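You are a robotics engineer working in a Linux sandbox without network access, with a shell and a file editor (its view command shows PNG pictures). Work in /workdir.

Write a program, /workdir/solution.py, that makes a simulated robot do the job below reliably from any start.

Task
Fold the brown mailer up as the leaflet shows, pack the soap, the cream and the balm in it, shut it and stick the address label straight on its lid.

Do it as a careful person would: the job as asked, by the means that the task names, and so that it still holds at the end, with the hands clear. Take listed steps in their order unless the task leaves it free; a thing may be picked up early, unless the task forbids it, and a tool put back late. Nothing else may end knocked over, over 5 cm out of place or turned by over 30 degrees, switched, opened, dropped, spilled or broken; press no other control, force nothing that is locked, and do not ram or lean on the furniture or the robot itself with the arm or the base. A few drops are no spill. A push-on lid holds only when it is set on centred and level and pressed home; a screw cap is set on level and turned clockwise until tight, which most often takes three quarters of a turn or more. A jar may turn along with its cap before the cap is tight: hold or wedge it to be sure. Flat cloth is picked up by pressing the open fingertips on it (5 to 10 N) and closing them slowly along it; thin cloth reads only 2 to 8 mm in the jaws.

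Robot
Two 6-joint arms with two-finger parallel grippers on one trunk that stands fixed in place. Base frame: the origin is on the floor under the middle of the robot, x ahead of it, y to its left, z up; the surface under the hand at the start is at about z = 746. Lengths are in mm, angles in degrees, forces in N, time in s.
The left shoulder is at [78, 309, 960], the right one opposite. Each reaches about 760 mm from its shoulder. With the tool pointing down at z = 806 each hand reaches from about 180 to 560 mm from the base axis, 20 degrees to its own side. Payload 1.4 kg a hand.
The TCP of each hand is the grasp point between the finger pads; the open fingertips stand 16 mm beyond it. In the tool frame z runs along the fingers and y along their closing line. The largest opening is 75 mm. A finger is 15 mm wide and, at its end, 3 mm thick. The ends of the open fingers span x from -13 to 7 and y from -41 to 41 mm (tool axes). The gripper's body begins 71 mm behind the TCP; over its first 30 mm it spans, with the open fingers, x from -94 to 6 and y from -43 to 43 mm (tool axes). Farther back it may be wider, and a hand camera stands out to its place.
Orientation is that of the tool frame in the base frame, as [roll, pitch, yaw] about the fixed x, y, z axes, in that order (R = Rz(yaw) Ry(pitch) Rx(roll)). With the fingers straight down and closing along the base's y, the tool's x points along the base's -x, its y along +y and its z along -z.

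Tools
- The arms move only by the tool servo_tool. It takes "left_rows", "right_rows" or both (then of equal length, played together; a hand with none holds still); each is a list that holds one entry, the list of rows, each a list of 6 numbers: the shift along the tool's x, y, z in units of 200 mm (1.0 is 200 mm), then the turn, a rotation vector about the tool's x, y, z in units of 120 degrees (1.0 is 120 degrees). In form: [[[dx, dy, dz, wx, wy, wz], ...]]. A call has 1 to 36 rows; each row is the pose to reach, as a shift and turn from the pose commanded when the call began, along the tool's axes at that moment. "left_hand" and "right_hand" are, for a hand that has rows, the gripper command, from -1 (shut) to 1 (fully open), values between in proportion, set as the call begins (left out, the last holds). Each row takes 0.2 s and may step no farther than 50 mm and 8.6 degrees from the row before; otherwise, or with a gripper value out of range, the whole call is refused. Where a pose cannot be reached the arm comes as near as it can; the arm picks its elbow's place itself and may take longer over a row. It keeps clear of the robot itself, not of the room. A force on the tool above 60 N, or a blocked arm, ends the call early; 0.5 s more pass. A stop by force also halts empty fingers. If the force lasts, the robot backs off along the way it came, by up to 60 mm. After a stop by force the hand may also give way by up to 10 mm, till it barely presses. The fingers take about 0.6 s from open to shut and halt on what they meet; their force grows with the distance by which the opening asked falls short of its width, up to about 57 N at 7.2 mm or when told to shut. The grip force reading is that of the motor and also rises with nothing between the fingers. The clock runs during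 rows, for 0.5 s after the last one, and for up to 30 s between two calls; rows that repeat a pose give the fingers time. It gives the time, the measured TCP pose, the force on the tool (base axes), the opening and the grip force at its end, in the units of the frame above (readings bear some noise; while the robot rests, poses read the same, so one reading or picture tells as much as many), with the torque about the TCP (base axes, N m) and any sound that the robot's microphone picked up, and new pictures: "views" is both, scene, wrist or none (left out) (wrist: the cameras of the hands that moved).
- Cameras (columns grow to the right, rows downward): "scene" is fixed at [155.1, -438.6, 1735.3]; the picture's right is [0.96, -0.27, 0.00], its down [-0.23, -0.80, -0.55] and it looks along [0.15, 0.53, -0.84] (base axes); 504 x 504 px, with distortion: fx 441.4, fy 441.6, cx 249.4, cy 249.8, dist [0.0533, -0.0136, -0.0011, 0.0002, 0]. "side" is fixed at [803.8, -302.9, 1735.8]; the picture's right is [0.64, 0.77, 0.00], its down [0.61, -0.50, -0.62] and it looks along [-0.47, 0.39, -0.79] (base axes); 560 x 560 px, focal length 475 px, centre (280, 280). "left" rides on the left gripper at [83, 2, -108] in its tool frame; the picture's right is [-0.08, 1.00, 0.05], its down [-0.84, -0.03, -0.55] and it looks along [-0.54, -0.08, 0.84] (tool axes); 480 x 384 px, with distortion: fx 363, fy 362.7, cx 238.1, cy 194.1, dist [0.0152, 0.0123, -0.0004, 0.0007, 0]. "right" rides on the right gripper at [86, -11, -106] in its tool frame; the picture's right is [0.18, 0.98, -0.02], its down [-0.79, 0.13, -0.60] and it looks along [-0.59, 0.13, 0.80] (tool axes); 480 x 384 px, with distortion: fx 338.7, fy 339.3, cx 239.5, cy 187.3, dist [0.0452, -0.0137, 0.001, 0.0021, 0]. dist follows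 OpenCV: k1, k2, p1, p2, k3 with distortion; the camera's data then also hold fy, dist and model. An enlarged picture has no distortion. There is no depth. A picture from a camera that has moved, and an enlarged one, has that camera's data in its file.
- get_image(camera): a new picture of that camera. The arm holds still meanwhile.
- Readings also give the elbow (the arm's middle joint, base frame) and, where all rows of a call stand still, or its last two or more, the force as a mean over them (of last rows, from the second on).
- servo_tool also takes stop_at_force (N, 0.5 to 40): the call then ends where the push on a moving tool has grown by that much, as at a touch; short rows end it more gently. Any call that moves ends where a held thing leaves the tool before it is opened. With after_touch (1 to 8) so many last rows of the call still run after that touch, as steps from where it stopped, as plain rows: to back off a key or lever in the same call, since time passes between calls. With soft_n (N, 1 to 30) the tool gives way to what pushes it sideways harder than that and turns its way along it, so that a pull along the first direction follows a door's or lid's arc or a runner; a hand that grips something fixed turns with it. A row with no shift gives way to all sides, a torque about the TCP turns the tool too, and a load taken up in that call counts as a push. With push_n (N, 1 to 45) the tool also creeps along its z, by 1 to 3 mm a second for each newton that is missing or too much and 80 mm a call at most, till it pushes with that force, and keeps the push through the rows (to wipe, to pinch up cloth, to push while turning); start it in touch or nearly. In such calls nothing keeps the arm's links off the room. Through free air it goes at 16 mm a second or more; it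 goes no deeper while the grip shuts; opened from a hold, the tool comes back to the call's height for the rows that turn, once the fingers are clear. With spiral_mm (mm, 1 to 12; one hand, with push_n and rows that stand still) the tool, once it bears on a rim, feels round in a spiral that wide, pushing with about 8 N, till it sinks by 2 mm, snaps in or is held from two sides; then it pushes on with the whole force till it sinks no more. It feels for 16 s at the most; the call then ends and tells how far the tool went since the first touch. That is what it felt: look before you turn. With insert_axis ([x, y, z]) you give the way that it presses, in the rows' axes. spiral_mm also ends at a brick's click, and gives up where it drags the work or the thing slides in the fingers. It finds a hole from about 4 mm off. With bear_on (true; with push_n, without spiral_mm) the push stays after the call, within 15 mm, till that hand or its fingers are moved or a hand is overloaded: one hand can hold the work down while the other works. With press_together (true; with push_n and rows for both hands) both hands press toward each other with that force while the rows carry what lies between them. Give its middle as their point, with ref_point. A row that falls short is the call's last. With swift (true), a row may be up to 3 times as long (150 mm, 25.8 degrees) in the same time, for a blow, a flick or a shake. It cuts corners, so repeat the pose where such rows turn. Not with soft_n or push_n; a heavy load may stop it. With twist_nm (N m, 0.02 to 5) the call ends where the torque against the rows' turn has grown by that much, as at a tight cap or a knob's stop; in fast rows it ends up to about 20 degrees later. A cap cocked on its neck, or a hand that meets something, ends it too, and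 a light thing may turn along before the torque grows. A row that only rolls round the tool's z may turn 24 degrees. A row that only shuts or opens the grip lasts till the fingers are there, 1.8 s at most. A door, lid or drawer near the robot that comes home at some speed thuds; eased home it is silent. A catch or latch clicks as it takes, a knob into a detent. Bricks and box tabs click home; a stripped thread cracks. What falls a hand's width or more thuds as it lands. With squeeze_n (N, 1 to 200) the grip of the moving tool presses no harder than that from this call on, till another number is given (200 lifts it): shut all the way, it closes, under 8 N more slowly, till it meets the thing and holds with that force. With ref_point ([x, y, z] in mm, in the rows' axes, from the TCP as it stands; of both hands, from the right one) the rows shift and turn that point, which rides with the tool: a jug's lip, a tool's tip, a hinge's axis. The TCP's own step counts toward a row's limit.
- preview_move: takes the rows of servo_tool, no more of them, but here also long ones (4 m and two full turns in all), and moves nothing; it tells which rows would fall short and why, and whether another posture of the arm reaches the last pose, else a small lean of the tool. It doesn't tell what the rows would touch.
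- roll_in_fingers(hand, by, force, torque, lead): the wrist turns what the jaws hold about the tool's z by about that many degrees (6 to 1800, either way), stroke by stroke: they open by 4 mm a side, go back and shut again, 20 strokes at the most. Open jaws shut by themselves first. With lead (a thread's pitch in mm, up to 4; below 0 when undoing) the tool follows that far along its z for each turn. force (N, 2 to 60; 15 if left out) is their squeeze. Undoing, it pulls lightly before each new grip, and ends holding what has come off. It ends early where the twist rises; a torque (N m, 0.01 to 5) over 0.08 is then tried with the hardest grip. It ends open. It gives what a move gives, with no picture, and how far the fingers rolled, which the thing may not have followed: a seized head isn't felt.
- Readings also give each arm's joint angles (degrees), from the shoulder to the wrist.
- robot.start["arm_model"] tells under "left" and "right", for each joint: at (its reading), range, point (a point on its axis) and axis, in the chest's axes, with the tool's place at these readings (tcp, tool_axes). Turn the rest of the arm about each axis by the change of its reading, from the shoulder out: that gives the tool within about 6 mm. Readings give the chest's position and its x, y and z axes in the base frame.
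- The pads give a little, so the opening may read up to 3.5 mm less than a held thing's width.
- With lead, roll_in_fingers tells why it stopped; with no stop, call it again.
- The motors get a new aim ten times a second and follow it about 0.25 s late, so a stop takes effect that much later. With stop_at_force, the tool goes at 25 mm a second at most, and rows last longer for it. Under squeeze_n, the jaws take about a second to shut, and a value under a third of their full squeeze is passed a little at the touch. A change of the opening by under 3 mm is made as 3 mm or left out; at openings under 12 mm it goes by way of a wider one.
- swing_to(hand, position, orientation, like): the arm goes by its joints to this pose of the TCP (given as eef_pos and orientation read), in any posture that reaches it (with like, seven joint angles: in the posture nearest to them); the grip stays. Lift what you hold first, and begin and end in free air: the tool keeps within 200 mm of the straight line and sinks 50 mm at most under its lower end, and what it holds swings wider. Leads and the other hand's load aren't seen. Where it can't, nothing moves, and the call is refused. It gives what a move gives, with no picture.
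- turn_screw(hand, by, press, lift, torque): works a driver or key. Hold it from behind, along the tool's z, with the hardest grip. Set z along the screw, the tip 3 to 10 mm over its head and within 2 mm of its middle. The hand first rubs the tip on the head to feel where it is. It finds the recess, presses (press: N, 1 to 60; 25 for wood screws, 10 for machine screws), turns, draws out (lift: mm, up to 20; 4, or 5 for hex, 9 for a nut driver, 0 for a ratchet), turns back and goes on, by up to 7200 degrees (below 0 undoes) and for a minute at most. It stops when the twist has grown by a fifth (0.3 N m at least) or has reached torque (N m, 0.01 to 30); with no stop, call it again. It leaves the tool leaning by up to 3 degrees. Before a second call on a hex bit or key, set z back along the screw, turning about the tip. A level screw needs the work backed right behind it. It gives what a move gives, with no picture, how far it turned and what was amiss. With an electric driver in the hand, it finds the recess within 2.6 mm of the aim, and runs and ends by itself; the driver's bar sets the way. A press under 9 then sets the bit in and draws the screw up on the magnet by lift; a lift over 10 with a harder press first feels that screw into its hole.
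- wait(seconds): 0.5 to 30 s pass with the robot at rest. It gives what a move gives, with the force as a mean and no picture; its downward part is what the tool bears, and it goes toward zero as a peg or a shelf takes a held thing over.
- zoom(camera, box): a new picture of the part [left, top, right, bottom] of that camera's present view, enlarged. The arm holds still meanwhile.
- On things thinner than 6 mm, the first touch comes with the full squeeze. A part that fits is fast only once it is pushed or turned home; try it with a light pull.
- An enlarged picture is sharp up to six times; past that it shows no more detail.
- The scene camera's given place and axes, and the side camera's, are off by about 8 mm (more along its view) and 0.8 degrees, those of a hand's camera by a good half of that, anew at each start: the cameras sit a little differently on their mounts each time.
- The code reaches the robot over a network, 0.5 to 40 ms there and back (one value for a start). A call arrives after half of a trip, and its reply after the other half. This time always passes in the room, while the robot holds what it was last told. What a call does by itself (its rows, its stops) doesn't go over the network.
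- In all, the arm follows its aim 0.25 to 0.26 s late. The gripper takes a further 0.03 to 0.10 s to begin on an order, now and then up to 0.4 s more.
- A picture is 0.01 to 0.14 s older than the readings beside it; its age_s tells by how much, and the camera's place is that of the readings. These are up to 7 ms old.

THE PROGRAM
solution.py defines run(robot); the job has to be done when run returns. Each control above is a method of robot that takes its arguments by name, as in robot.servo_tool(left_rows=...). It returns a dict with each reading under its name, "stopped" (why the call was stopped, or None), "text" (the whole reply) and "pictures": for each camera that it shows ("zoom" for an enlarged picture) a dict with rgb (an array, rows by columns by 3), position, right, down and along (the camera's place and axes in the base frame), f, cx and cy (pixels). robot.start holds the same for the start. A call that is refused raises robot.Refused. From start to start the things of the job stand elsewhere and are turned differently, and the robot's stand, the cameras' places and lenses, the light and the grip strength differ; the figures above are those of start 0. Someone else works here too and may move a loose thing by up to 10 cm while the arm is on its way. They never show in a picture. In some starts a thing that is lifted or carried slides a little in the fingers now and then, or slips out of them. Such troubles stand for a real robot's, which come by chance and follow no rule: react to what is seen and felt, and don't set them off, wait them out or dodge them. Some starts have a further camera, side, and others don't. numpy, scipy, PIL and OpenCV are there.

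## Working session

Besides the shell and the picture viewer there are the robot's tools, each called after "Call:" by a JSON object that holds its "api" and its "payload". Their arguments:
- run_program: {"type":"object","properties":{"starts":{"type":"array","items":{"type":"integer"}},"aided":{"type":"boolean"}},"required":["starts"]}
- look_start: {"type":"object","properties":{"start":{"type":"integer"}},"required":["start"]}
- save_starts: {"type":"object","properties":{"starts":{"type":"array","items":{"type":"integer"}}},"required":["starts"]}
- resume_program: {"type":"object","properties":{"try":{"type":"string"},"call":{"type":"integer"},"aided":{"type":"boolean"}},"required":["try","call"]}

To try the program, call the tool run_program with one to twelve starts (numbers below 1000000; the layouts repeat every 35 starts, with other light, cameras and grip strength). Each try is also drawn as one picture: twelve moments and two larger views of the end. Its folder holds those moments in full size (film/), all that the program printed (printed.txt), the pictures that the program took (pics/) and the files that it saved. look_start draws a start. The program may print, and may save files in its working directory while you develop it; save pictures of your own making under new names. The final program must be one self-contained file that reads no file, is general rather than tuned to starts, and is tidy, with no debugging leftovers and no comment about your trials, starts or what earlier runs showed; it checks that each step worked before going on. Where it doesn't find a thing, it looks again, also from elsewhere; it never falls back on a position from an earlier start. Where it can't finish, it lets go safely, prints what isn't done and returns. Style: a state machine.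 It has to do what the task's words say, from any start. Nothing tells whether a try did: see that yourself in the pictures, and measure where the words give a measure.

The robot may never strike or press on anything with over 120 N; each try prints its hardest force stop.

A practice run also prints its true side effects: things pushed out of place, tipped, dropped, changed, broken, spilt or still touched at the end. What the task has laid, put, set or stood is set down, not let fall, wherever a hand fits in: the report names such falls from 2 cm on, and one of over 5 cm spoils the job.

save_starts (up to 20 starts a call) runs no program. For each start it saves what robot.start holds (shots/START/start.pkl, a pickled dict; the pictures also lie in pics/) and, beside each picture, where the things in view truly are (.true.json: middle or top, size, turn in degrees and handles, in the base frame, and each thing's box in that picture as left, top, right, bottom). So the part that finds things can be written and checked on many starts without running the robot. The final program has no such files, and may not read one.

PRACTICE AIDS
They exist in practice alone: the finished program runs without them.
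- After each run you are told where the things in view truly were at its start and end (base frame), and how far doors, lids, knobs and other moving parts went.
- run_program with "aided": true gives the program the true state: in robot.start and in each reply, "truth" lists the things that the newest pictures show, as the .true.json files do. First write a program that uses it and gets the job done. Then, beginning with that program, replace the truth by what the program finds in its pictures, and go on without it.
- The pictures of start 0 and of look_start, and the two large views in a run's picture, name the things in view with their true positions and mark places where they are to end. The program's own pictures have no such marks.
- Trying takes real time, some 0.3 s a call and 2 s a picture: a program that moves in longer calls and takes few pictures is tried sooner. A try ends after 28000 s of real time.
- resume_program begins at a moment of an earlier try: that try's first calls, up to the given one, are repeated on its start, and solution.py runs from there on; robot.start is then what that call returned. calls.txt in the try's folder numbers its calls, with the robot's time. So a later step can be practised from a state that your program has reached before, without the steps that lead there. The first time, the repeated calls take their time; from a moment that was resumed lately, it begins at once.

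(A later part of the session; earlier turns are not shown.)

```bash
cd /workdir && cat src/m_label.py; awk '/CHECKPOINT peel/{f=1} f' runs/099_start235/notes.txt | sed 's/ [0-9]*s\]//; s/^\[//; s/TRUE //; s/CHECKPOINT//; s/\[ */[/g; s/  */ /g; s/ \]/]/g' | cut -c1-200 | head -22; python3 tools/calls.py 099_start235 612 622 right
```

```text
from k_lid import *  # DEV


# ---------------------------------------------------------------- the label

DROOP = 14.0


def label_opening(tilt):
    """The opening at which one fingertip passes well under the label and the other well over it."""
    return max(28.0, 20.6 / math.sin(math.radians(tilt)))


class Labeller(Closer):

    def at_feeder(self, way, lean, tilt, opening, out, up):
        """Tool pose with the lower fingertip so far beyond and above the label's free end."""
        return fork(self.label.place @ placed(-self.label.half[0], 0, 90), way, opening, tilt, lean, out, up)

    def at_lid(self, way, lean, tilt, out, up, opening=0.0, place=None):
        """Tool pose with the lower fingertip so far before and above the place of the label's far end."""
        place = self.place if place is None else place
        return fork(place @ placed(self.label.half[0], 0, 90, HEIGHT + 2), way, opening, tilt, lean, out, up)

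    def plan_label(self):
        """A grip that is within reach at the feeder and over the lid, and the turn of the box that it takes."""
        grips = [(w, b) for w in (1, -1) for b in range(-50, 51, 10)]
        tilts, turns = np.arange(25, 71, 5), (0, 15, 30, 45)

        def best_tilt(*stages):
            strain = np.max([[self.strain("right", [at(*g, t) for g in grips], self.angles, label_opening(t), PANELS, False)
                              for t in tilts] for at in stages], 0).T
            cost = strain ** 2 + 5 * (strain > 0.9) + 50 * (strain > 1.3) + np.abs(tilts - 60) / 40 + np.maximum(40 - tilts, 0) / 2.5
            return cost.min(1), tilts[cost.argmin(1)]

        take, take_tilts = best_tilt(*(lambda *g, k=k: self.at_feeder(*g, label_opening(g[2]), *k) for k in ((12, -8), (-45, 90))))
        lays = [best_tilt(*(lambda *g, k=k: self.at_lid(*g, *k, 0, self.place @ placed(0, 0, turn))
                            for k in ((75, 90), (97, 18), (124, 20)))) for turn in turns]
        cost = np.array([take + lay + 2.5 * (turn > 0) + turn / 100 for (lay, _), turn in zip(lays, turns)])
        i, j = np.unravel_index(cost.argmin(), cost.shape)
        note("label plan", grips[j], take_tilts[j], lays[i][1][j], turns[i], cost.min())  # TRACE
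        if cost.min() > 50:
            raise Failure("the label is out of the right hand's reach")
        return grips[j], take_tilts[j], lays[i][1][j], turns[i]

    def take_label(self, grip, tilt, lay_tilt):
        """Lift the free end on the lower finger, pinch it and peel the label off."""
        hand, opening = "right", label_opening(tilt)
        low = abs(grip[1]) / 25 - opening * math.sin(math.radians(tilt)) / 2
        # The free end does not give way to a push from above, so the fingertips go down clear of it.
        above, *under = (self.at_feeder(*grip, tilt, opening, *k) for k in ((13, 22), (13, low), (12, low), (-8, low), (-9, 3)))
        self.go(hand, above, opening, under, 40)
        self.rig.grip(hand, 0, 4)
        st(self, "label pinched", hand)  # TRACE
        del self.obstacles["label"]
        tip = vec(-9, 3) + polar(opening / 2, 180 - tilt)
        peeled = [self.at_feeder(*grip, tilt, 0, *(tip + k)) for k in ((-29, 71), (-35, 110))]
        length = 2 * self.label.half[0] + tip[0] + 0.2 * tip[1]
        self.burdens[hand] = Burden([peeled[-1], self.at_feeder(*grip, tilt, 0, *tip)], (grip, lay_tilt, length))
        self.rig.line(hand, peeled, 40)

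    def slip_of_label(self, sheet):
        """The move of the right hand, in its own axes, that brings the label it holds to the place sheet."""
        pose, normal = self.arms["right"].pose, sheet[:3, 2]
        spots = [(corners(Block(sheet, LABEL)), normal + way, 280) for way in (0.5 * EY + EZ, EY + 2 * EZ)]
        for view in self.views("left", spots):
            label = fit_label(view, self.arms["left"].tint, sheet, [sheet, sheet @ placed(14, 0, 0)])
            off = label and inv(sheet) @ label.place
            note("held label", label and (off[:3, 3], heading_of(off)))  # TRACE
            if label and np.linalg.norm(off[:3, 3]) < 50:
                askew = abs(off[1, 3]) > 6 or abs(heading_of(off)) > 2.5
                slip = placed(off[0, 3], askew * off[1, 3], askew * heading_of(off))
                return inv(pose) @ sheet @ inv(sheet @ slip) @ pose
        if self.arms["right"].opening < 0.05:
            del self.burdens["right"]
            raise Failure("the label is neither seen nor felt in the fingers")
        return np.eye(4)

    def on_top(self, u, v):
        return self.behind("lid", (LID_AT + DEPTH - u, v), {})

    def stick_label(self):
        """Set the far end on the lid's back edge and lower the rest; the left hand pins it while the right one lets go."""
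        arm = self.arms["right"]
        grip, tilt, length = self.burdens["right"].grip
        slope = 90 - tilt + DROOP * math.cos(math.radians(100 - tilt))
        touch = polar(length, slope) + (1, 0)
        above = self.at_lid(*grip, tilt, *(touch + (0, 40)))
        sheet = self.place @ frame(rot(EY, slope), (LABEL[0], 0, HEIGHT + 42)) @ frame(p=-LABEL * EX)
        self.park("left")
        arm.load = [(*p, 14) for p in apply(inv(above) @ sheet, [(u, v, 0) for u in (-52, 0, 52) for v in (-32, 0, 32)])]
        self.go("right", above)
        arm.load = []
        st(self, "over lid", "right"); note(lab())  # TRACE
        slip = self.slip_of_label(sheet)

        def at(out, up, opening=0.0):
            return self.at_lid(*grip, tilt, out, up, opening) @ slip

        self.park("left")
        self.rig.line("right", [at(*(touch + (0, up))) for up in (40, 8, -6)], 25)
        st(self, "touched", "right"); note(lab())  # TRACE
        self.rig.line("right", [at(length - 9, 34), at(length - 3, 18)], 30)
        st(self, "laid", "right"); note(lab())  # TRACE
        del self.burdens["right"]
        pin, = self.plan("left", [self.on_top(44, 14)], lambda t: 2 * t[:, 2, 2] + t[:, 0, 0] / 2)
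        self.go("left", shifted(pin, 20 * EZ), 0, [pin], 40)
        self.rig.press("left", -7 * EZ)
        self.rig.play({"right": [at(length - 3, 17, opening) for opening in (8, 20, 20)]}, {"right": 20})
        self.rig.line("right", [at(length + out, 14, 20) for out in (10, 28)], 25)
        st(self, "released", "right"); note(lab())  # TRACE
        self.lift_off("left")
        for hand in HANDS:
            self.park(hand)

    def rub_label(self):
        """Press the label on with both left fingertips, from one end to the other."""
        opening = 46
        self.park("right")
        turns = np.array([leaning(h, t, s) for h in range(0, 181, 30) for t in range(0, 36, 7) for s in (0, 160, 180, 200)])
        poses = self.plan("left", [self.on_top(u, 0) for u in np.linspace(48, -48, 8)], opening=opening, turns=turns)
        self.go("left", shifted(poses[0], 25 * EZ), opening)
        for pose in poses:
            heights, forces = (15, 15, 6, 0, 0, 0, 0, 8, 15, 15), (0, 0, 0, 2, 8, 8, 0, 0, 0, 0)
            self.shove("left", [shifted(pose, h * EZ) for h in heights], [-f * EZ for f in forces], 80)
        self.park("left")

    def label_on_lid(self):
        """How far the label lies from the lid's middle, or None if it does not show there."""
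        top = self.place @ frame(p=(0, 0, HEIGHT + 2))
        for view in self.views("right", self.around(Block(top, LABEL), 260)):
            label = fit_label(view, self.arms["right"].tint, top, [top])
            if label:
                off = gap(top, label.place)
                note("label seen", off, lab())  # TRACE
                if np.hypot(*off[:2]) < WIDTH:
                    return np.r_[off[:5], wrap(off[5], 180)]
        return None
611 == peel 
613 found address label [411.7 -281.6] err [0.9 -1.8 0.4 -0.2] [0. 0.]
613 label plan (1, 0) 40 60 0 0.90
616 !! {'stopped': 'stopped in row 2 (right hand): the force on the tool passed its limit at 60 N (the readings are from after the stop); the commanded pose is now the measured one'}
617 FAILURE a move of the right hand ended early ['state_peel', 'take_label', 'grip', 'play']
623 == peel 
627 look [0.2 -0. 0.] 80%/3 WRONG Lwing 91/96 WRONG tuck 82/88 1s
652 FAILURE the label cannot be found ['state_peel', 'find_label']
658 == peel 
662 look [-0.4 -0.1 0.] 68%/3 WRONG tuck 82/88 1s
687 FAILURE the label cannot be found ['state_peel', 'find_label']
693 == peel 
697 look [0.5 0.2 -0.] 80%/3 WRONG Lwing 91/96 WRONG tuck 82/88 1s
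722 FAILURE the label cannot be found ['state_peel', 'find_label']
728 == peel 
732 look [-0.6 -0.1 0.] 70%/3 WRONG tuck 82/88 1s
757 FAILURE the label cannot be found ['state_peel', 'find_label']
759 wall 2459 cpu 99 mem 492
612 servo r at [ -24 -330  157] goal [ -20 -329  161] w 0.0 g 39 F [-1  1  0] -87/21/107   
614 servo r at [ -58 -324   74] goal [ -52 -322   76] w 32.0 g 0 F [ 1  0 -2] -163/38/-72   
615 servo r at [ -42 -321   90] goal [ -39 -317   89] w 32.0 g 0 F [ 2  1 -3] -163/39/-72   
616 servo r at [ -37 -321  101] goal [ -39 -317   89] w 0.1 g 54 F [0 1 1] -164/41/-73   stopped in row 2 (right hand): the force on the tool passed its limit 
617 swing r at [ -37 -321  101] goal [ -37 -320  101] w 0.1 g 54 F [ 0 -1  0] -164/41/-73   
620 servo r at [ -37 -321  101] goal [ -37 -320  101] w 0.1 g 54 F [-1  1  0] -164/41/-73   
621 servo r at [ -37 -321  101] goal [ -37 -320  101] w 0.1 g 54 F [0 0 0] -164/41/-73   
622 servo r at [ -37 -321  101] goal [ -37 -320  101] w 26.2 g 0 F [0 0 0] -164/41/-73   
```

```bash
cd /workdir && python3 tools/show.py 099_start235 -c 3 -s 480 -i 613 625 626 627 631 633; python3 - <<'EOF'
import sys; sys.path.insert(0,'/workdir/tools')
from logs import load
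L=load('099_start235')
for e in L:
    if 613<=e['n']<=624:
        t=[x for x in e['reply'].get('truth',[]) if 'label' in x['name']]
        print(e['n'],e['tool'],[(x['name'],x['centre'],x.get('size'),x.get('tilt')) for x in t][:2], e['reply'].get('right_eef_pos'))
print([e for e in L if e['n']==616][0]['reply'].get('text','')[:600])
EOF
```

```text
/workdir/runs/099_start235 6
613 get_image [('address label', [403.0, -281.0, 835.0], [76.0, 114.0, 0.0], 0), ('label feeder', [428.0, -273.0, 797.0], [120.0, 118.0, 75.0], 0)] None
614 servo_tool [('address label', [403.0, -281.0, 835.0], [76.0, 114.0, 0.0], 0), ('label feeder', [428.0, -273.0, 797.0], [120.0, 118.0, 75.0], 0)] [342.5, -302.7, 839.2]
615 servo_tool [('address label', [403.0, -281.0, 840.0], [76.0, 114.0, 0.0], 0), ('label feeder', [428.0, -273.0, 797.0], [120.0, 118.0, 75.0], 0)] [357.7, -299.3, 855.5]
616 servo_tool [('address label', [415.0, -278.0, 849.0], [76.0, 114.0, 0.0], 0), ('label feeder', [428.0, -273.0, 797.0], [120.0, 118.0, 75.0], 0)] [363.0, -299.5, 865.1]
617 swing_to [('address label', [415.0, -278.0, 849.0], [76.0, 114.0, 0.0], 0), ('label feeder', [428.0, -273.0, 797.0], [120.0, 118.0, 75.0], 0)] [363.0, -299.6, 865.1]
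618 zoom [('address label', [415.0, -278.0, 849.0], [76.0, 114.0, 0.0], 0), ('label feeder', [428.0, -273.0, 797.0], [120.0, 118.0, 75.0], 0)] None
619 zoom [('address label', [415.0, -278.0, 849.0], [76.0, 114.0, 0.0], 0), ('label feeder', [428.0, -273.0, 797.0], [120.0, 118.0, 75.0], 0)] None
620 servo_tool [('address label', [415.0, -278.0, 849.0], [76.0, 114.0, 0.0], 0), ('label feeder', [428.0, -273.0, 797.0], [120.0, 118.0, 75.0], 0)] [363.0, -299.6, 865.1]
621 servo_tool [('address label', [415.0, -278.0, 849.0], [76.0, 114.0, 0.0], 0), ('label feeder', [428.0, -273.0, 797.0], [120.0, 118.0, 75.0], 0)] [363.0, -299.6, 865.1]
622 servo_tool [('address label', [410.0, -280.0, 845.0], [76.0, 114.0, 0.0], 9), ('label feeder', [428.0, -273.0, 797.0], [120.0, 118.0, 75.0], 0)] [363.0, -299.7, 865.1]
623 servo_tool [('address label', [255.0, -441.0, 910.0], [76.0, 114.0, 0.0], 89), ('label feeder', [427.0, -273.0, 797.0], [120.0, 118.0, 75.0], 0)] [243.6, -429.9, 973.9]
624 servo_tool [('address label', [255.0, -441.0, 911.0], [76.0, 114.0, 0.0], 90)] [243.6, -430.4, 974.1]
clock: 1126.0
left_eef_pos: [244.4, 429.7, 974.4]
left_orientation: [179.5, 9.8, -145.4]
left_contact_force: [0.9, -0.5, 0.4]
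left_mean force: [0.3, -0.17, -0.47]
left_torque: [0.01, 0.0, 0.01]
left_grip_width: 0.0
left_grip_force: 40.6
left_joint angles: [-34.7, -9.7, 0.0, 113.8, 66.1, 90.5, -0.1]
left_elbow: [39.9, 286.2, 1220.0]
right_eef_pos: [363.0, -299.5, 865.1]
right_orientation: [-140.2, -0.3, -73.9]
right_contact_force: [-0.2, 0.6, 0.8]
right_mean force: [-4.1, -0.34, 4.11]
right_torque: [0.04, 0.02, 0.01]
right_grip_width: 0.1
right_grip_force: 54.0
right_joint angles: [4.2, -15.2, 
```

View /workdir/view/a.png

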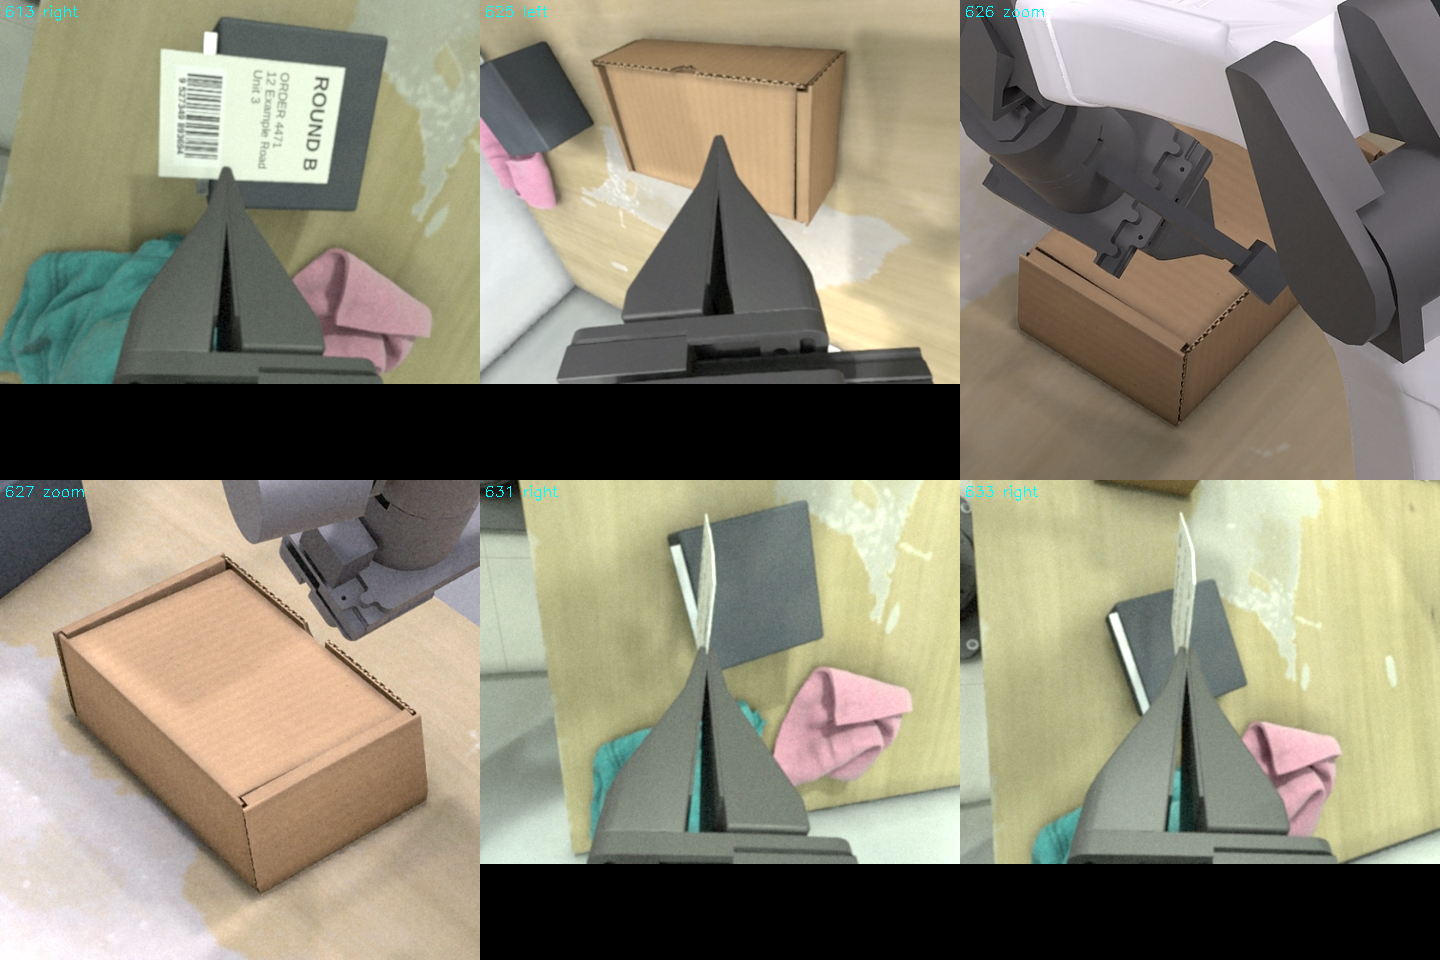

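```bash
cd /workdir && for r in runs/089_start* runs/09[389]_start*; do grep -h -E "label plan|label pinched|held label" $r/notes.txt 2>/dev/null | sed 's/^\[[0-9]* [0-9]*s\]//; s/TRUE.*//; s/\[ */[/g; s/  */ /g; s/ \]/]/g; s/label pinched r at \[[^]]*\]//; s/label plan//; s/held label//; s/array//' | tail -3 | tr '\n' ' ' | sed "s/^/${r#runs/???_start}/; s/$/\n/" | cut -c1-150; done
```

```text
196  (-1, -40) 40 55 15 9.55   (-1, -40) 40 55 15 9.56   (-1, -40) 40 55 15 9.56 
198  (1, -10) 60 55 0 0.13   err [0.7 1.5 -0.1] F [-0.9 0.9 0.1] w 0.20    (([2.5, -0.8, -2.7]), -0.49973279740103) 
204  (1, 20) 40 55 0 1.01   err [6.1 -3.4 10.6] F [-1.3 0.7 1.9] w 0.20    (([7.3, 2.8, -1.6]), 1.4418461816803652) 
206  (-1, 0) 45 50 0 0.72   err [2.3 -0.2 3.4] F [-1.3 0.3 0.2] w 0.20    (([1.4, -1.5, -2.9]), 0.5412688508743988) 
207  (1, -10) 60 55 0 0.12   err [2.6 0.5 4.5] F [0.2 0.3 0.3] w 0.20    (([0.9, -1.7, -1.7]), -0.8383407717411793) 
208  (1, 0) 60 55 0 0.50   err [-2.5 -1.3 -2.1] F [-0.6 -0.4 0.2] w 0.30    (([1. , 1.6, -2.5]), -0.35415404697329544) 
210  (1, 20) 40 55 0 0.75   err [1.9 0.9 1.9] F [-0.1 1.1 -0.6] w 0.30    (([-1.5, 1.7, -1.8]), -0.8800744769696038) 
211  (1, 10) 55 60 0 0.24   err [-3.9 -4. 2.4] F [-0.3 -0.2 -0.] w 0.20    (([7.5, 3. , -4.2]), -0.6674420599087846) 
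212  (-1, 0) 45 60 0 0.46   err [1.6 -0.7 2.7] F [-0.1 -0.5 0.1] w 0.20    (([1.1, -1.7, -3.6]), -1.2561304544624627) 
214  (1, 10) 40 55 0 1.29   err [5.5 0.6 7.7] F [-0.5 -0.2 0.4] w 0.00    (([0.8, -1.1, -4.]), -0.3669206696018973) 
215  (1, 20) 60 55 0 0.13   err [-3. -2.4 -1.1] F [-0.8 0.9 0.] w 0.30    (([1.5, -0.2, -4.8]), 0.521406459198669) 
216  (1, 20) 60 55 0 0.21   err [-2.2 -3.6 -0.8] F [-2. 0.6 -0.2] w 0.40    (([3.3, 3.2, -4.1]), -1.3136613593594695) 
217  (-1, 10) 50 60 0 0.29   err [-2.6 -3.2 7.5] F [-1.3 -0.5 0.8] w 0.10    (([9.3, 2.4, -4.8]), 0.8117861507152243) 
218  (-1, 0) 45 60 0 0.46   err [1.8 -1.3 2.7] F [-0.1 -0.7 -0.4] w 0.40    (([2.7, -0.2, -1.]), -0.069440289824164) 
219  (-1, 0) 50 55 0 0.39   err [-0.6 0.2 1.5] F [-1.5 -0.5 0.7] w 0.10    (([3.7, -1.4, -2.8]), -0.5677430689647532) 
220  (1, 10) 60 55 0 0.12   err [-0.2 1.4 0.1] F [-0.1 0.4 -0.7] w 0.20    (([1.7, 2.9, -3.4]), 0.16682439476664268) 
222  err [-2. -0.6 -1.9] F [0.1 -0.5 -0.5] w 0.20    None   None 
223  (-1, 0) 45 60 0 0.48   err [3.2 1. 1.4] F [-0.7 0.6 -0.7] w 0.20    (([2.8, -4. , 0.8]), -0.6129320692152542) 
224  (1, 20) 45 55 0 0.60   err [2.4 -0.7 3.1] F [-0.1 0.2 -0.3] w 0.40    (([2. , 2. , 0.4]), -0.06768574310521082) 
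225  (1, 20) 50 55 0 0.44   err [-0.5 -1.4 1.3] F [-0.5 0.2 -0.] w 0.30    (([-20.2, 2.8, -0.9]), 0.35220236474222666) 
226  (1, 20) 40 60 0 0.68   err [7.6 1.7 9.9] F [-0.9 0.8 1.8] w 0.20    (([7.9, 1.3, -3.4]), 0.9002172009908249) 
227  (-1, 20) 55 60 0 0.14   err [0.3 -1.8 0.8] F [-0.2 0.2 -0.3] w 0.30    (([0.7, 0.5, -3.3]), -0.3824116255351827) 
228  (1, 20) 60 55 0 0.23   err [-3.5 -0.7 0.9] F [-1.1 2. -0.6] w 0.20    (([4.1, 2.8, -2.4]), -0.6314878844223155) 
229  (-1, -10) 50 60 0 0.37   err [-0.7 -2.2 3.8] F [0. -1. -0.1] w 0.20    (([4. , 3.6, -5.7]), -0.5032329712706931) 
231  (1, 0) 30 55 0 5.67   err [0.8 -2.3 5.7] F [-5.8 2.8 8.] w 0.40    (([8.7, 0.6, -1.5]), -0.020648567436928222) 
206  (-1, 0) 45 60 0 0.39   err [3.1 -5.6 6.8] F [-1.7 0.2 1.3] w 0.20    (([3.6, -2.1, -3.]), 0.025169075518644734) 
210  (1, 20) 40 55 0 0.74   err [1.6 -0.2 2.6] F [0.2 1. -0.2] w 0.30    (([0.5, 1.9, -3.6]), -0.8754164835907886) 
221  (1, 20) 40 55 0 0.89   err [2. 2.2 2.3] F [0.8 0.4 -0.1] w 0.20    (([0.2, 0.9, -2.3]), -0.34041077939676906) 
225  (1, 20) 50 55 0 0.44   err [1.9 3. -0.8] F [-0.2 -0.1 0.2] w 0.30    (([-7.7, -2.1, -6.4]), -0.5545040892439476) 
230  (1, 40) 40 55 0 1.22   err [-0.5 -1. 6.5] F [-1.4 1.4 1.3] w 0.30    (([5.6, -0.1, -2.3]), 0.03788594681126537) 
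232  (1, 20) 45 55 0 0.53   err [0.2 -1. 3.4] F [-0. 0.1 -0.2] w 0.40    (([2.3, 1.3, -4.3]), -1.2099805104484347) 
233  (1, -10) 60 55 0 0.12   err [0.4 0.9 -0.4] F [0. 1. -0.3] w 0.00    (([3.7, -2.3, -3.2]), -0.5971336822347745) 
234  (-1, -10) 50 60 0 0.30   err [1.4 -2.5 1.1] F [0.5 -0.9 -0.4] w 0.20    (([-0.6, -1. , -3.4]), -0.09179290339123086) 
235  (1, 0) 40 60 0 0.90 
236  (1, 20) 40 55 0 0.68   err [2.1 0.9 3.3] F [0. 0.6 0.] w 0.30    (([-0.8, 0.9, -2.1]), -0.9924957002384697) 
```

```bash
cd /workdir && cat > /tmp/e.py <<'EOF'
import sys; sys.path.insert(0,'/workdir/tools')
from ed import *
sub('c_rig','''        self.play({hand: [self.arms[hand].goal] * rows}, {hand: width}, **options)
''','''        """Set the fingers. If that ends the call, the hand has given way, and they go on from there."""
        try:
            self.play({hand: [self.arms[hand].goal] * rows}, {hand: width}, **options)
        except Failure:
            self.play({hand: [self.arms[hand].goal] * rows}, {hand: width}, **options)
''')
sub('m_label','''        self.go(hand, above, opening, under, 40)
        self.rig.grip(hand, 0, 4)
        st(self, "label pinched", hand)  # TRACE
        del self.obstacles["label"]
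        tip = vec(-9, 3)''','''        tip = vec(-9, 3)''')
sub('m_label','''        self.burdens[hand] = Burden([peeled[-1], self.at_feeder(*grip, tilt, 0, *tip)], (grip, lay_tilt, length))
''','''        self.go(hand, above, opening, under[:2], 40)
        # From its first touch on, the label may cling to the finger.
        self.burdens[hand] = Burden([peeled[-1], self.at_feeder(*grip, tilt, 0, *tip)], (grip, lay_tilt, length))
        self.rig.line(hand, under[2:], 40)
        self.rig.grip(hand, 0, 4)
        st(self, "label pinched", hand)  # TRACE
        del self.obstacles["label"]
''')
sub('n_job','''    def state_peel(self):
''','''    def state_peel(self):
        if "right" in self.burdens:
            return "stick",
''')
EOF
python3 /tmp/e.py; tools/nn 099_start225 'CHECKPOINT front' 12 200;  python3 tools/calls.py 099_start225 155 172 left | cut -c1-150 | sed -n '1,4p;13,18p'; tools/nn 099_start225 'CHECKPOINT ear right front' 8 200; python3 tools/calls.py 099_start225 295 299 right
```

```text
177 == front 
180 front l at [-44.2 -12.8 8.5] err [-40.6 9.2 -27.2] F [-9.5 3. 2.1] w 26.6 box[463, -58, 758] yaw0 front=76
181 front 10 N 354 l at [-45.3 -12.5 7.4] err [-41.7 9.5 -28.3] F [-4.1 -2.7 9.4] w 26.2 
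182 front 4 N 74 l at [-44.2 -13.2 9.2] err [-40.6 8.8 -26.5] F [-1.2 -4.8 3.] w 26.6 
183 front 9 N 1 l at [-45.2 -12.5 7.6] err [-41.6 9.5 -28.1] F [-5.5 -0.8 8.6] w 26.2 
184 front 14 N 332 l at [-46.3 -12.4 6.1] err [-42.7 9.6 -29.5] F [-6.1 -1.7 12.5] w 26.2 
185 front 7 N 6 l at [-45.2 -13.1 7.7] err [-41.6 8.9 -28.] F [-6.2 0. 6.8] w 26.2 
186 front 12 N 335 l at [-45.9 -12.2 6.5] err [-42.3 9.8 -29.2] F [-7.8 -0.3 11.4] w 26.2 
187 front 5 N 35 l at [-45.1 -13.1 8.5] err [-41.5 8.9 -27.2] F [-7.6 2.3 1.9] w 26.2 
188 front 10 N 343 l at [-45.7 -12.8 6.9] err [-42.1 9.2 -28.8] F [-5.8 -0.3 9.5] w 26.2 
189 front 4 N 74 l at [-44.1 -13.1 8.7] err [-40.5 8.8 -27.] F [-7. 1.2 3.6] w 26.6 
190 front 9 N 11 l at [-44.9 -12.2 7.8] err [-41.3 9.8 -27.9] F [-4.6 -1.2 7.9] w 26.2 
157 servo l at [130  78  62] goal [129  78  61] w 0.0 g 44 F [-2  0  2] 90/88/-180   
158 servo l at [130  78  62] goal [129  78  61] w 0.0 g 45 F [-1  0  1] 90/88/-180   
159 servo l at [130  78  62] goal [129  78  61] w 0.0 g 45 F [-2  0  1] 90/88/-180   
160 servo l at [156  44 101] goal [158  45 102] w 0.0 g 45 F [-3  2  1] 86/88/-166   
169 servo l at [16 31 33] goal [30 32 41] w 0.0 g 45 F [ 2 -1  4] 100/10/176   
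170 servo l at [16 31 33] goal [30 32 41] w 0.0 g 45 F [ 2 -1  4] 100/10/176   
171 servo l at [16 31 33] goal [30 32 41] w 0.0 g 45 F [ 3 -1  4] 100/10/176   
172 servo l at [17 31 36] goal [30 32 41] w 0.0 g 45 F [ 2 -3  4] 103/10/176 Lback ear=-49 Rback ear=-49 back=152  
294 == ear right front 
295 !! {'stopped': 'stopped in row 11 (right hand): the force on the tool passed its limit at 66 N (the readings are from after the stop); the commanded pose is now the measured one'}
297 FAILURE a move of the right hand ended early ['state_ear', 'fold_ear', 'crease', 'go', 'play']
308 == ear right front Router=-2 box[405, -35, 759] yaw1
312 look [3.8 1.8 1.2] 84%/3 3s
314 took l at [-18. 97.6 37.8] err [-6. 2.6 -4.2] F [-0.5 0.5 1.4] w 8.8 box[405, -34, 758] yaw1 front=88
317 right front ear r at [-41.7 -51.4 14.5] err [-9.7 6.2 1.9] F [-0.8 0.1 1.3] w 0.0 Rfront ear=169 Router=-0
319 right front ear r at [-18.9 -110.2 15.] err [-2.6 3.7 2.6] F [1. -0.6 0.5] w 0.0 Rfront ear=100
295 servo r at [-108 -103   36] goal [ -96 -121   13] w 0.0 g 44 F [0 0 0] -115/41/110 box[408, -35, 760] yaw1 tilt1 front=83  stopped in row 11 (right hand): the force on the tool passed its limit
296 servo r at [-106 -105   33] goal [-108 -102   36] w 0.0 g 45 F [ 0 -1  0] -116/40/110 box[405, -35, 758] yaw1 tilt0  
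297 swing r at [-108 -103   35] goal [-106 -105   33] w 0.0 g 44 F [-1  1  1] -115/40/110 front=85  
```

```bash
cd /workdir && tools/nn 099_start225 'CHECKPOINT back' 6 160 | grep -v " N 1"; tools/nn 099_start225 'CHECKPOINT front' 40 160 | grep -v " N "| head -8; python3 tools/calls.py 099_start225 178 180 left right| cut -c1-220;  python3 tools/calls.py 099_start225 191 193 left right| cut -c1-220; awk '/CHECKPOINT ear right back/{f=1} f' runs/099_start225/notes.txt | sed 's/ [0-9]*s\]//; s/^\[//; s/TRUE //; s/CHECKPOINT//; s/\[ */[/g; s/  */ /g; s/ \]/]/g' | cut -c1-220 | head -12; python3 tools/calls.py 099_start225 289 295 right; grep -E "found|feeder" runs/099_start225/notes.txt | head -2; python3 tools/show.py 099_start225 -c 3 -s 440 -n 290 299
```

```text
156 == back 
156 folding place [4. 450. -60.]
161 back l at [13.8 35.3 47.] err [-5.5 -2.7 6.3] F [-2.2 2.4 5.1] w 0.0 Lback ear=-5 Rback ear=-5 back=138
173 back l at [98. 59.4 133.8] err [3. -0.6 3.9] F [-2.5 0.8 1.3] w 0.0 Lback ear=-34 Rback ear=-34 back=92
177 look [-0.4 -0.1 -0.] 90%/3 back 92(71) LbackE -34(45) RbackE -34(26) 2s
177 folding place [4. 450. -60.]
177 == front 
180 front l at [-44.2 -12.8 8.5] err [-40.6 9.2 -27.2] F [-9.5 3. 2.1] w 26.6 box[463, -58, 758] yaw0 front=76
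192 front l at [-71.1 -16.4 74.2] err [-7.5 5.6 -10.3] F [0. -0.2 -2.] w 26.2 Rtop=8 box[463, -60, 783] yaw0 tilt9 front=62
193 !! {'stopped': 'stopped in row 9 (left hand): the held thing left the tool; the commanded pose is now the measured one'}
198 look [-23.8 2.3 6.] 77%/3 UNSOUND front 47(55) Ltop 46(6) Linner -54(7) LfrontE -1(14) RfrontE 1(8) 10s
201 front l at [-13.9 -22. 39.2] err [-10.3 -0. 3.5] F [-5.2 1. 7.6] w 26.2 Lfront ear=-6 Rfront ear=-6 Rtop=-0 back=86 box[437, -55, 758] yaw7 front=139
213 front l at [-64.2 -20.2 84.2] err [-0.7 1.8 -0.2] F [0.5 -1.1 -1.5] w 25.9 Lfront ear=-36 Rfront ear=-36 Router=-3 Rtop=2 box[437, -55, 759] yaw7 tilt1 fron
217 look [-0.5 0.8 0.2] 85%/3 UNSOUND front 92(95) Ltop 52(23) LfrontE -36(62) RfrontE -36(17) 5s
178 servo l at [-107  -25   18] goal [-108  -22   14] w 25.9 g 0 F [0 2 1] 133/29/86 r at [  -5 -190   -5] goal [   0 -188    4] w 72.4 g 0 F [ 1 -1 36] -36/11/140 front=23  
179 servo l at [-64 -21  53] goal [-54 -22  57] w 26.2 g 1 F [-5  0 -2] 131/27/86 r at [  -5 -190   -5] goal [   0 -188    4] w 72.4 g 0 F [ 0  0 35] -36/11/140 front=69  
180 servo l at [-44 -13   8] goal [ -4 -22  36] w 26.6 g 3 F [-10   3   2] 121/21/86 r at [  -5 -190   -5] goal [   0 -188    4] w 72.4 g 0 F [ 0 -1 35] -36/11/140 box[463, -58, 758] yaw0 tilt0 front=76  
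191 servo l at [-44 -13   8] goal [ -4 -22  36] w 26.6 g 3 F [-8  2  3] 121/21/86 r at [  -5 -189   -5] goal [   0 -188    4] w 72.4 g 0 F [ 2  0 36] -36/11/140   
192 servo l at [-71 -16  74] goal [-64 -22  84] w 26.2 g 1 F [ 0  0 -2] 133/26/86 r at [  -5 -189   -5] goal [   0 -188    4] w 72.4 g 0 F [ 1  0 37] -36/11/140 Rtop=8 box[463, -60, 783] yaw0 tilt9 front=62  
193 servo l at [-56  41 140] goal [-57 108 181] w 0.0 g 44 F [0 1 0] 105/24/131 r at [  -9 -183    7] goal [   0 -188    4] w 72.4 g 0 F [2 0 1] -41/13/139 Router=-4 Rtop=5 box[437, -55, 760] yaw7 tilt1 front=48  stopped
286 == ear right back box[403, -41, 759] yaw1 tilt0
286 plan right ['-82/44/180', '-60/22/180', '-64/33/180', '-82/44/180', '-82/44/180', '-111/55/162', '-125/55/144', '-138/55/126', '-138/55/126'] [0.2 0.5 0.4 0.3 0.3 0.2 0.2 0.2 0.3]
288 right back ear r at [40.2 -60.9 2.8] err [4.3 -4.7 -13.] F [-3.1 -1.1 1.4] w 0.00 Rback ear=167 box[401, -37, 758] yaw0 tilt0
290 right back ear r at [16.8 -105.1 4.5] err [3.4 -1.8 -12.] F [-1.4 0.5 0.3] w 0.00 Rback ear=99
294 look [-2.3 4. -0.8] 85%/3 RbackE 99(28) 1s
294 == ear right front 
294 plan right ['-127/33/108', '-148/33/90', '-148/33/90', '-147/44/108', '-131/44/126', '-125/55/144', '-111/55/162', '-111/55/162', '-111/55/162', '-99/66/180'] [0.1 0.4 0.3 0.3 0.3 0.2 0.2 0.3 0.4 0.5]
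295 !! {'stopped': 'stopped in row 11 (right hand): the force on the tool passed its limit at 66 N (the readings are from after the stop); the commanded pose is now the measured one'}
297 FAILURE a move of the right hand ended early ['state_ear', 'fold_ear', 'crease', 'go', 'play']
308 == ear right front Router=-2 box[405, -35, 759] yaw1 tilt0
312 look [3.8 1.8 1.2] 84%/3 3s
312 choose left (44,) [0.1]
289 wait r at [ 40 -61   3] goal [ 36 -56  16] w 0.0 g 45 F [-1 -1  1] -139/55/127   
290 servo r at [  17 -105    4] goal [  13 -103   17] w 0.0 g 44 F [-1  0  0] -111/55/163 Rback ear=99  
291 servo r at [ -63 -145  161] goal [ -63 -142  176] w 0.0 g 45 F [ 0  1 -1] -83/43/180   
295 servo r at [-112  -97   36] goal [-100 -115   13] w 0.0 g 44 F [0 0 0] -116/41/110 box[408, -35, 760] yaw1 tilt1 front=83  stopped in row 11 (right hand): the force on the tool passed its limit
[32 44s] found address label [ 460.5 -434.5] err [3.7 0.4 0.9 0.5] [0. 0.]
[65 94s] found balm [610.6 512.7] err [-2.2  1.5  0.8 -0.8] [ 0.7 -0.2]
/workdir/runs/099_start225 5
```

View /workdir/view/a.png

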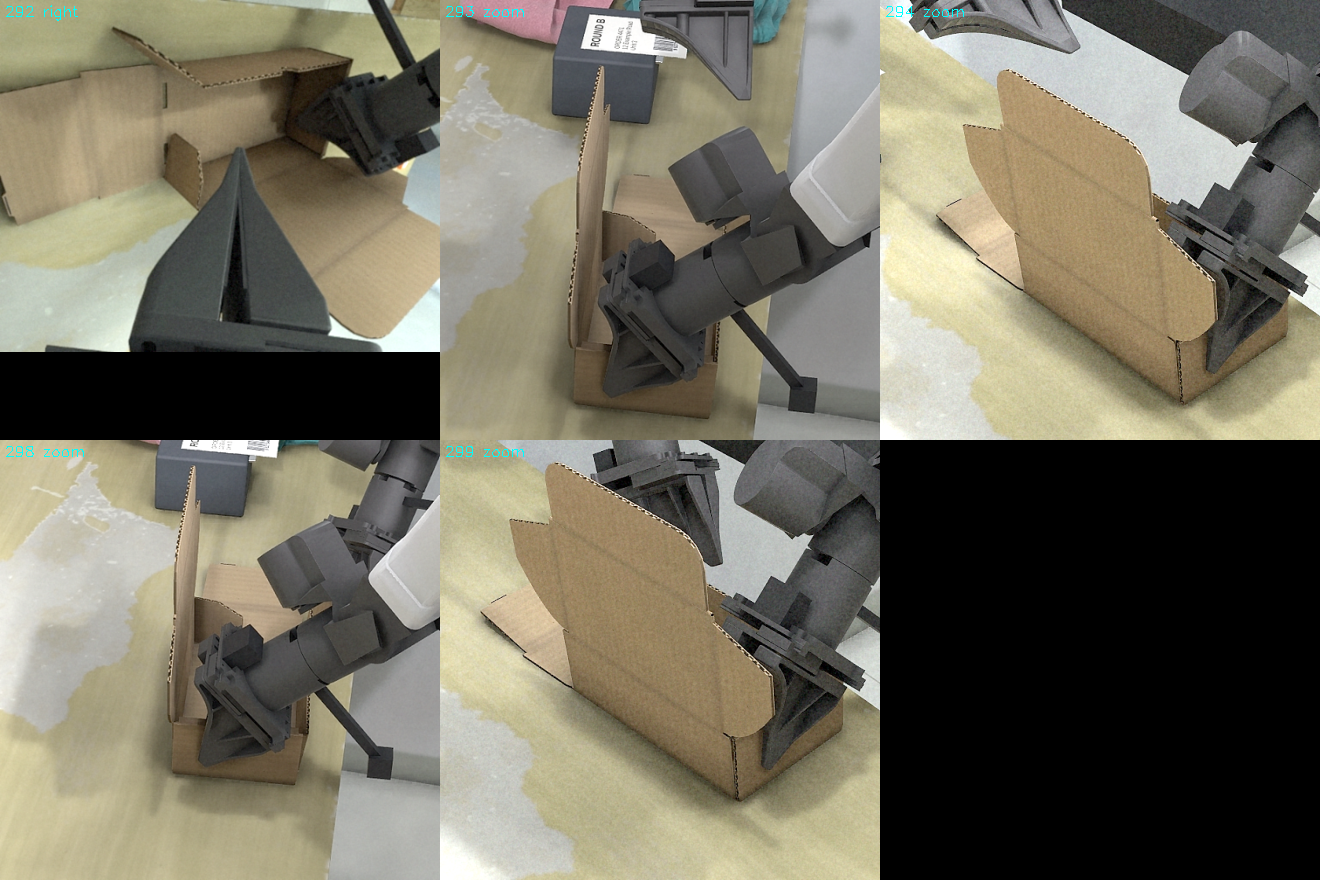

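```bash
cd /workdir && export OMP_NUM_THREADS=1 && cat > tools/hf2.py <<'EOF'
import sys; sys.path.insert(0,'/workdir/tools')
from data import *
import re
for r in sorted(glob.glob('/workdir/runs/'+sys.argv[1])):
    try: N=open(r+'/notes.txt').read()
    except: continue
    m=re.search(r'\[(\d+) \d+s\] front l at',N)
    if not m: continue
    k=int(m[1]); L={e['n']:e for e in load(os.path.basename(r))}; job=job_of(os.path.basename(r),2); arm=job.arms['left']; out=[]
    for e in (L[k-1],L[k]):
        P=e['place']; arm.q,arm.slack,arm.opening=e['q']['left']; DEV['truth']=e['reply'].get('truth'); 
        out+=['goal',apply(inv(P)@e['goal']['left'],TIP)[::2].round().astype(int),'err',(apply(inv(P)@e['pose']['left'],TIP)-apply(inv(P)@e['goal']['left'],TIP)).round().astype(int),'lag',(arm.lag(e['goal']['left'])@P[:3,:3]).round(1),re.findall(r' front=(\d+)',tr('front'))[:1],'|']
    print(r[-3:],re.sub(' +',' ',' '.join(map(str,out))))
EOF
python3 tools/hf2.py '09[89]*'
```

```text
220 goal [-52 57] err [-7 0 0] lag [ 2.6 -1.1 -1.7] ['72'] | goal [-3 35] err [-5 1 5] lag [ 3.2 -2.8 -4.8] ['139'] |
221 goal [-53 57] err [-8 1 -1] lag [1.7 0.2 0.8] ['71'] | goal [-4 36] err [-4 1 4] lag [ 1.3 -0.5 -0.7] ['138'] |
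222 goal [-52 57] err [-9 1 -4] lag [ 2.4 -0.2 -1.1] ['70'] | goal [-4 36] err [-6 1 1] lag [ 1.4 -0.3 0.3] ['138'] |
223 goal [-53 57] err [-9 0 -1] lag [ 1.9 -0.1 -0.6] ['70'] | goal [-4 36] err [-4 1 5] lag [ 1.4 -0.8 -1.5] ['139'] |
224 goal [-52 57] err [-9 0 -1] lag [ 2.1 -0.1 -0.1] ['70'] | goal [-4 36] err [-3 0 6] lag [ 1.7 -1.2 -2.3] ['138'] |
225 goal [-54 57] err [-9 1 -3] lag [ 2.4 -0.7 -1.1] ['70'] | goal [-4 36] err [-14 1 1] lag [ 4.4 -1.7 -3.4] ['138'] |
226 goal [-53 57] err [-8 1 -2] lag [ 1.9 -0.1 0.1] ['70'] | goal [-4 36] err [-12 2 -1] lag [ 3.3 -0.9 -1.4] ['137'] |
227 goal [-51 57] err [-9 1 -2] lag [1.4 0.3 0.9] ['72'] | goal [-4 36] err [-7 1 6] lag [ 2.6 -1.7 -3.1] ['137'] |
228 goal [-52 57] err [-10 0 -3] lag [ 2.7 -0.5 -1.6] ['66'] | goal [-4 36] err [-3 0 4] lag [ 0.9 -0.6 -1.2] ['137'] |
229 goal [-52 57] err [-9 4 -3] lag [ 1.6 -0.4 0.5] ['67'] | goal [-3 35] err [-2 4 3] lag [ 1.4 -1.5 -2.1] ['136'] |
230 goal [-50 57] err [-8 1 -1] lag [ 2.7 -0.7 -1.4] ['72'] | goal [-4 36] err [-4 1 7] lag [ 3.4 -2.6 -5.7] ['138'] |
231 goal [-52 57] err [-9 0 -2] lag [1.8 0.3 0.6] ['70'] | goal [-4 36] err [-5 0 4] lag [ 2.6 -1.5 -3. ] ['139'] |
206 goal [-50 57] err [-10 0 -1] lag [ 2.3 -0.2 -0.3] ['72'] | goal [-4 36] err [-4 1 5] lag [ 2.6 -1.8 -3.8] ['140'] |
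210 goal [-54 57] err [-10 1 -3] lag [2.1 0.2 0.8] ['67'] | goal [-4 36] err [-2 2 2] lag [ 1.7 -1.2 -2.1] ['140'] |
221 goal [-53 57] err [-7 1 -2] lag [1.1 0.9 2.2] ['70'] | goal [-4 36] err [-4 1 2] lag [ 1.5 -0.6 -0.7] ['138'] |
225 goal [-54 57] err [-10 1 -4] lag [ 1.8 -0. 0.3] ['69'] | goal [-4 36] err [-41 9 -27] lag [ 6.4 -0.3 2. ] ['76'] |
230 goal [-50 57] err [-10 0 -1] lag [ 3. -0.6 -1.9] ['71'] | goal [-3 36] err [-4 1 7] lag [ 3.4 -2.4 -5.4] ['139'] |
232 goal [-53 57] err [-7 0 -3] lag [1.2 0.7 1.3] ['71'] | goal [-4 36] err [-5 0 2] lag [ 2.1 -0.7 -1.9] ['139'] |
233 goal [-53 57] err [-8 3 -3] lag [ 2.3 -0.9 -1.1] ['68'] | goal [-4 36] err [-26 9 -20] lag [4.3 0.1 2.4] ['76'] |
234 goal [-54 57] err [-11 1 -3] lag [2. 0.3 0.6] ['65'] | goal [-4 36] err [0 1 6] lag [ 1.3 -1.3 -2.7] ['138'] |
235 goal [-52 57] err [-9 0 -1] lag [2.1 0.2 0.3] ['70'] | goal [-3 35] err [-4 0 6] lag [ 2.6 -1.8 -4.1] ['139'] |
236 goal [-52 57] err [-8 0 -1] lag [ 2.5 -0.4 -1.2] ['71'] | goal [-4 36] err [-2 0 6] lag [ 1.5 -1.2 -2.9] ['140'] |
237 goal [-53 57] err [-8 3 -3] lag [ 1.8 -0.5 0.2] ['68'] | goal [-4 36] err [-23 13 -23] lag [ 3.1 -0.6 3.1] ['74'] |
```

```bash
cd /workdir && export OMP_NUM_THREADS=1 && cat > /tmp/e.py <<'EOF'
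import sys; sys.path.insert(0,'/workdir/tools')
from ed import *
sub('h_walls','''        self.shove(hand, poses, [max(0, a - 25) / 24 * self.panel("front", {"front": a})[:3, 2] for a in steps], 11)
''','''        forces = np.interp(steps, (30, 80, 100), (0, 3.8, 5))
        self.guide(hand, poses, [f * self.panel("front", {"front": a})[:3, 2] for f, a in zip(forces, steps)], 14)
''')
sub('h_walls','self.hold("right", 0, [-188], 40,','self.hold("right", 0, [-188], 48,')
sub('n_job','''            return "ear", "left", "back"
        self.hold_flap()
''','''            return "ear", "left", "back"
        if self.visits[self.state] > 2:
            self.release("right")
        self.hold_flap()
''')
EOF
python3 /tmp/e.py; tools/nn 099_start229 'CHECKPOINT prop' 30 170 | grep -v " N 1"; python3 tools/calls.py 099_start229 145 175 left | cut -c1-150 | head -8; awk '/CHECKPOINT back/{f=1} f' runs/099_start229/notes.txt | grep -E "slide|plan|hold" | head -6 | cut -c1-200
```

```text
153 == prop 
159 mate gap [112.1 133. 110.6 85.2 58.2]
160 raised l at [50.7 78.7 88.6] err [-0.2 0.7 -6.5] F [5.8 0.1 -0.9] w 0.0 Llid wing=2 Louter=0 back=106 box[405, -69, 749] yaw-2 front=27 lid=2
164 let go l at [129.9 79.5 61.2] err [0.6 1.5 0.6] F [-2.7 -1.2 0.9] w 0.0 Lfront ear=0 back=55 box[401, -72, 749] yaw-2
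167 look [0.1 -10.1 -6.2] 89%/2 bottom -0(99) front 28(92) back 55(36) 1s
167 == back 
167 folding place [2.6 390. -75.]
172 back l at [18.5 38.4 35.7] err [-1. 0.4 -4.7] F [0.1 2.2 1.2] w 0.0 Router=-0 back=132 box[388, -72, 749] yaw0
184 back l at [95.1 60.4 127.4] err [-0.9 0.4 -1.5] F [8.1 0.5 -1.7] w 0.0 back=69 box[365, -72, 749] yaw3 lid=1
187 lost 0.24
189 sought [351.3 -76.1] -0.20
192 look [-35. 0.8 4.6] 87%/2 back 68(48) LbackE -1(14) RbackE -0(11) 5s
192 folding place [2.6 390. -75.]
194 slide left -150/16/90 0.00
195 slide right 180/16/-90 0.00
196 !! {'stopped': 'stopped in row 23 (left hand): the arm was blocked (arm near the other arm); the commanded pose is now the measured one', 'right hand out of reach, ap
197 FAILURE a move of the right hand ended early ['state_back', 'push_off', 'slide', 'go', 'play']
204 == back box[369, -72, 749] yaw3
207 look [3.4 0.5 0.7] 87%/2 Ltop 5(9) Linner 11(6) 3s
207 folding place [2.6 390. -75.]
207 slide left -150/16/90 0.00
208 slide right 180/16/-90 0.00
209 !! {'right hand out of reach, approached as far as the arm can': 'row 27 (row 27: the arm would meet the other arm; short by 8.0 mm and 1.0 degrees)'}
211 !! {'right hand out of reach, approached as far as the arm can': 'row 1 (row 1: the arm would meet the other arm; short by 8.0 mm and 1.0 degrees)'}
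212 FAILURE a move of the right hand ended early ['state_back', 'push_off', 'slide', 'go', 'play']
219 == back 
222 look [-0.1 0.1 0.] 89%/2 WRONG Linner 15/1 3s
222 folding place [2.6 390. -75.]
222 slide left -150/16/90 0.00
223 slide right 180/16/-90 0.00
145 servo l at [-23 195  57] goal [-23 195  56] w 2.1 g 55 F [2 0 0] 104/50/175 box[397, -63, 769] yaw4 tilt21  
146 servo l at [-24 195  57] goal [-23 195  56] w 2.1 g 56 F [ 2  0 -1] 104/50/175 front=25  
147 servo l at [-24 195  57] goal [-23 195  56] w 2.1 g 55 F [1 0 0] 104/50/175 box[396, -64, 769] yaw4 tilt21 front=21  
148 servo l at [-24 195  57] goal [-23 195  56] w 2.1 g 55 F [ 0  0 -1] 104/50/175   
149 servo l at [-22 197  56] goal [-23 195  56] w 30.1 g 0 F [ 0  0 -1] 105/49/175 Linner=4 Ltop=17  
150 servo l at [-37 241  99] goal [-36 243  99] w 30.1 g 0 F [-2 -1  0] 105/49/174 Linner=1 Louter=2 Ltop=13  
151 servo l at [-46 152 171] goal [-45 152 172] w 0.0 g 41 F [ 1  0 -1] 104/66/-103   
154 servo l at [116 104  54] goal [117 103  57] w 0.0 g 42 F [ 3  0 -2] 101/77/-153 box[397, -65, 771] yaw4 tilt23 front=23  
[167 284s] hold right 0 -188 40 -30/20/150 0.55 lead 15.79 across -148.80
[170 294s] plan left ['90/88/-162', '81/77/180', '74/66/180', '69/55/180', '82/44/180', '85/33/180', '120/11/180'] [0.7 0.5 0.4 0.3 0.3 0.3 0.3]
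[194 340s] slide left -150/16/90 0.00
[195 344s] slide right 180/16/-90 0.00
[197 350s] FAILURE a move of the right hand ended early ['state_back', 'push_off', 'slide', 'go', 'play']
[207 366s] slide left -150/16/90 0.00
```

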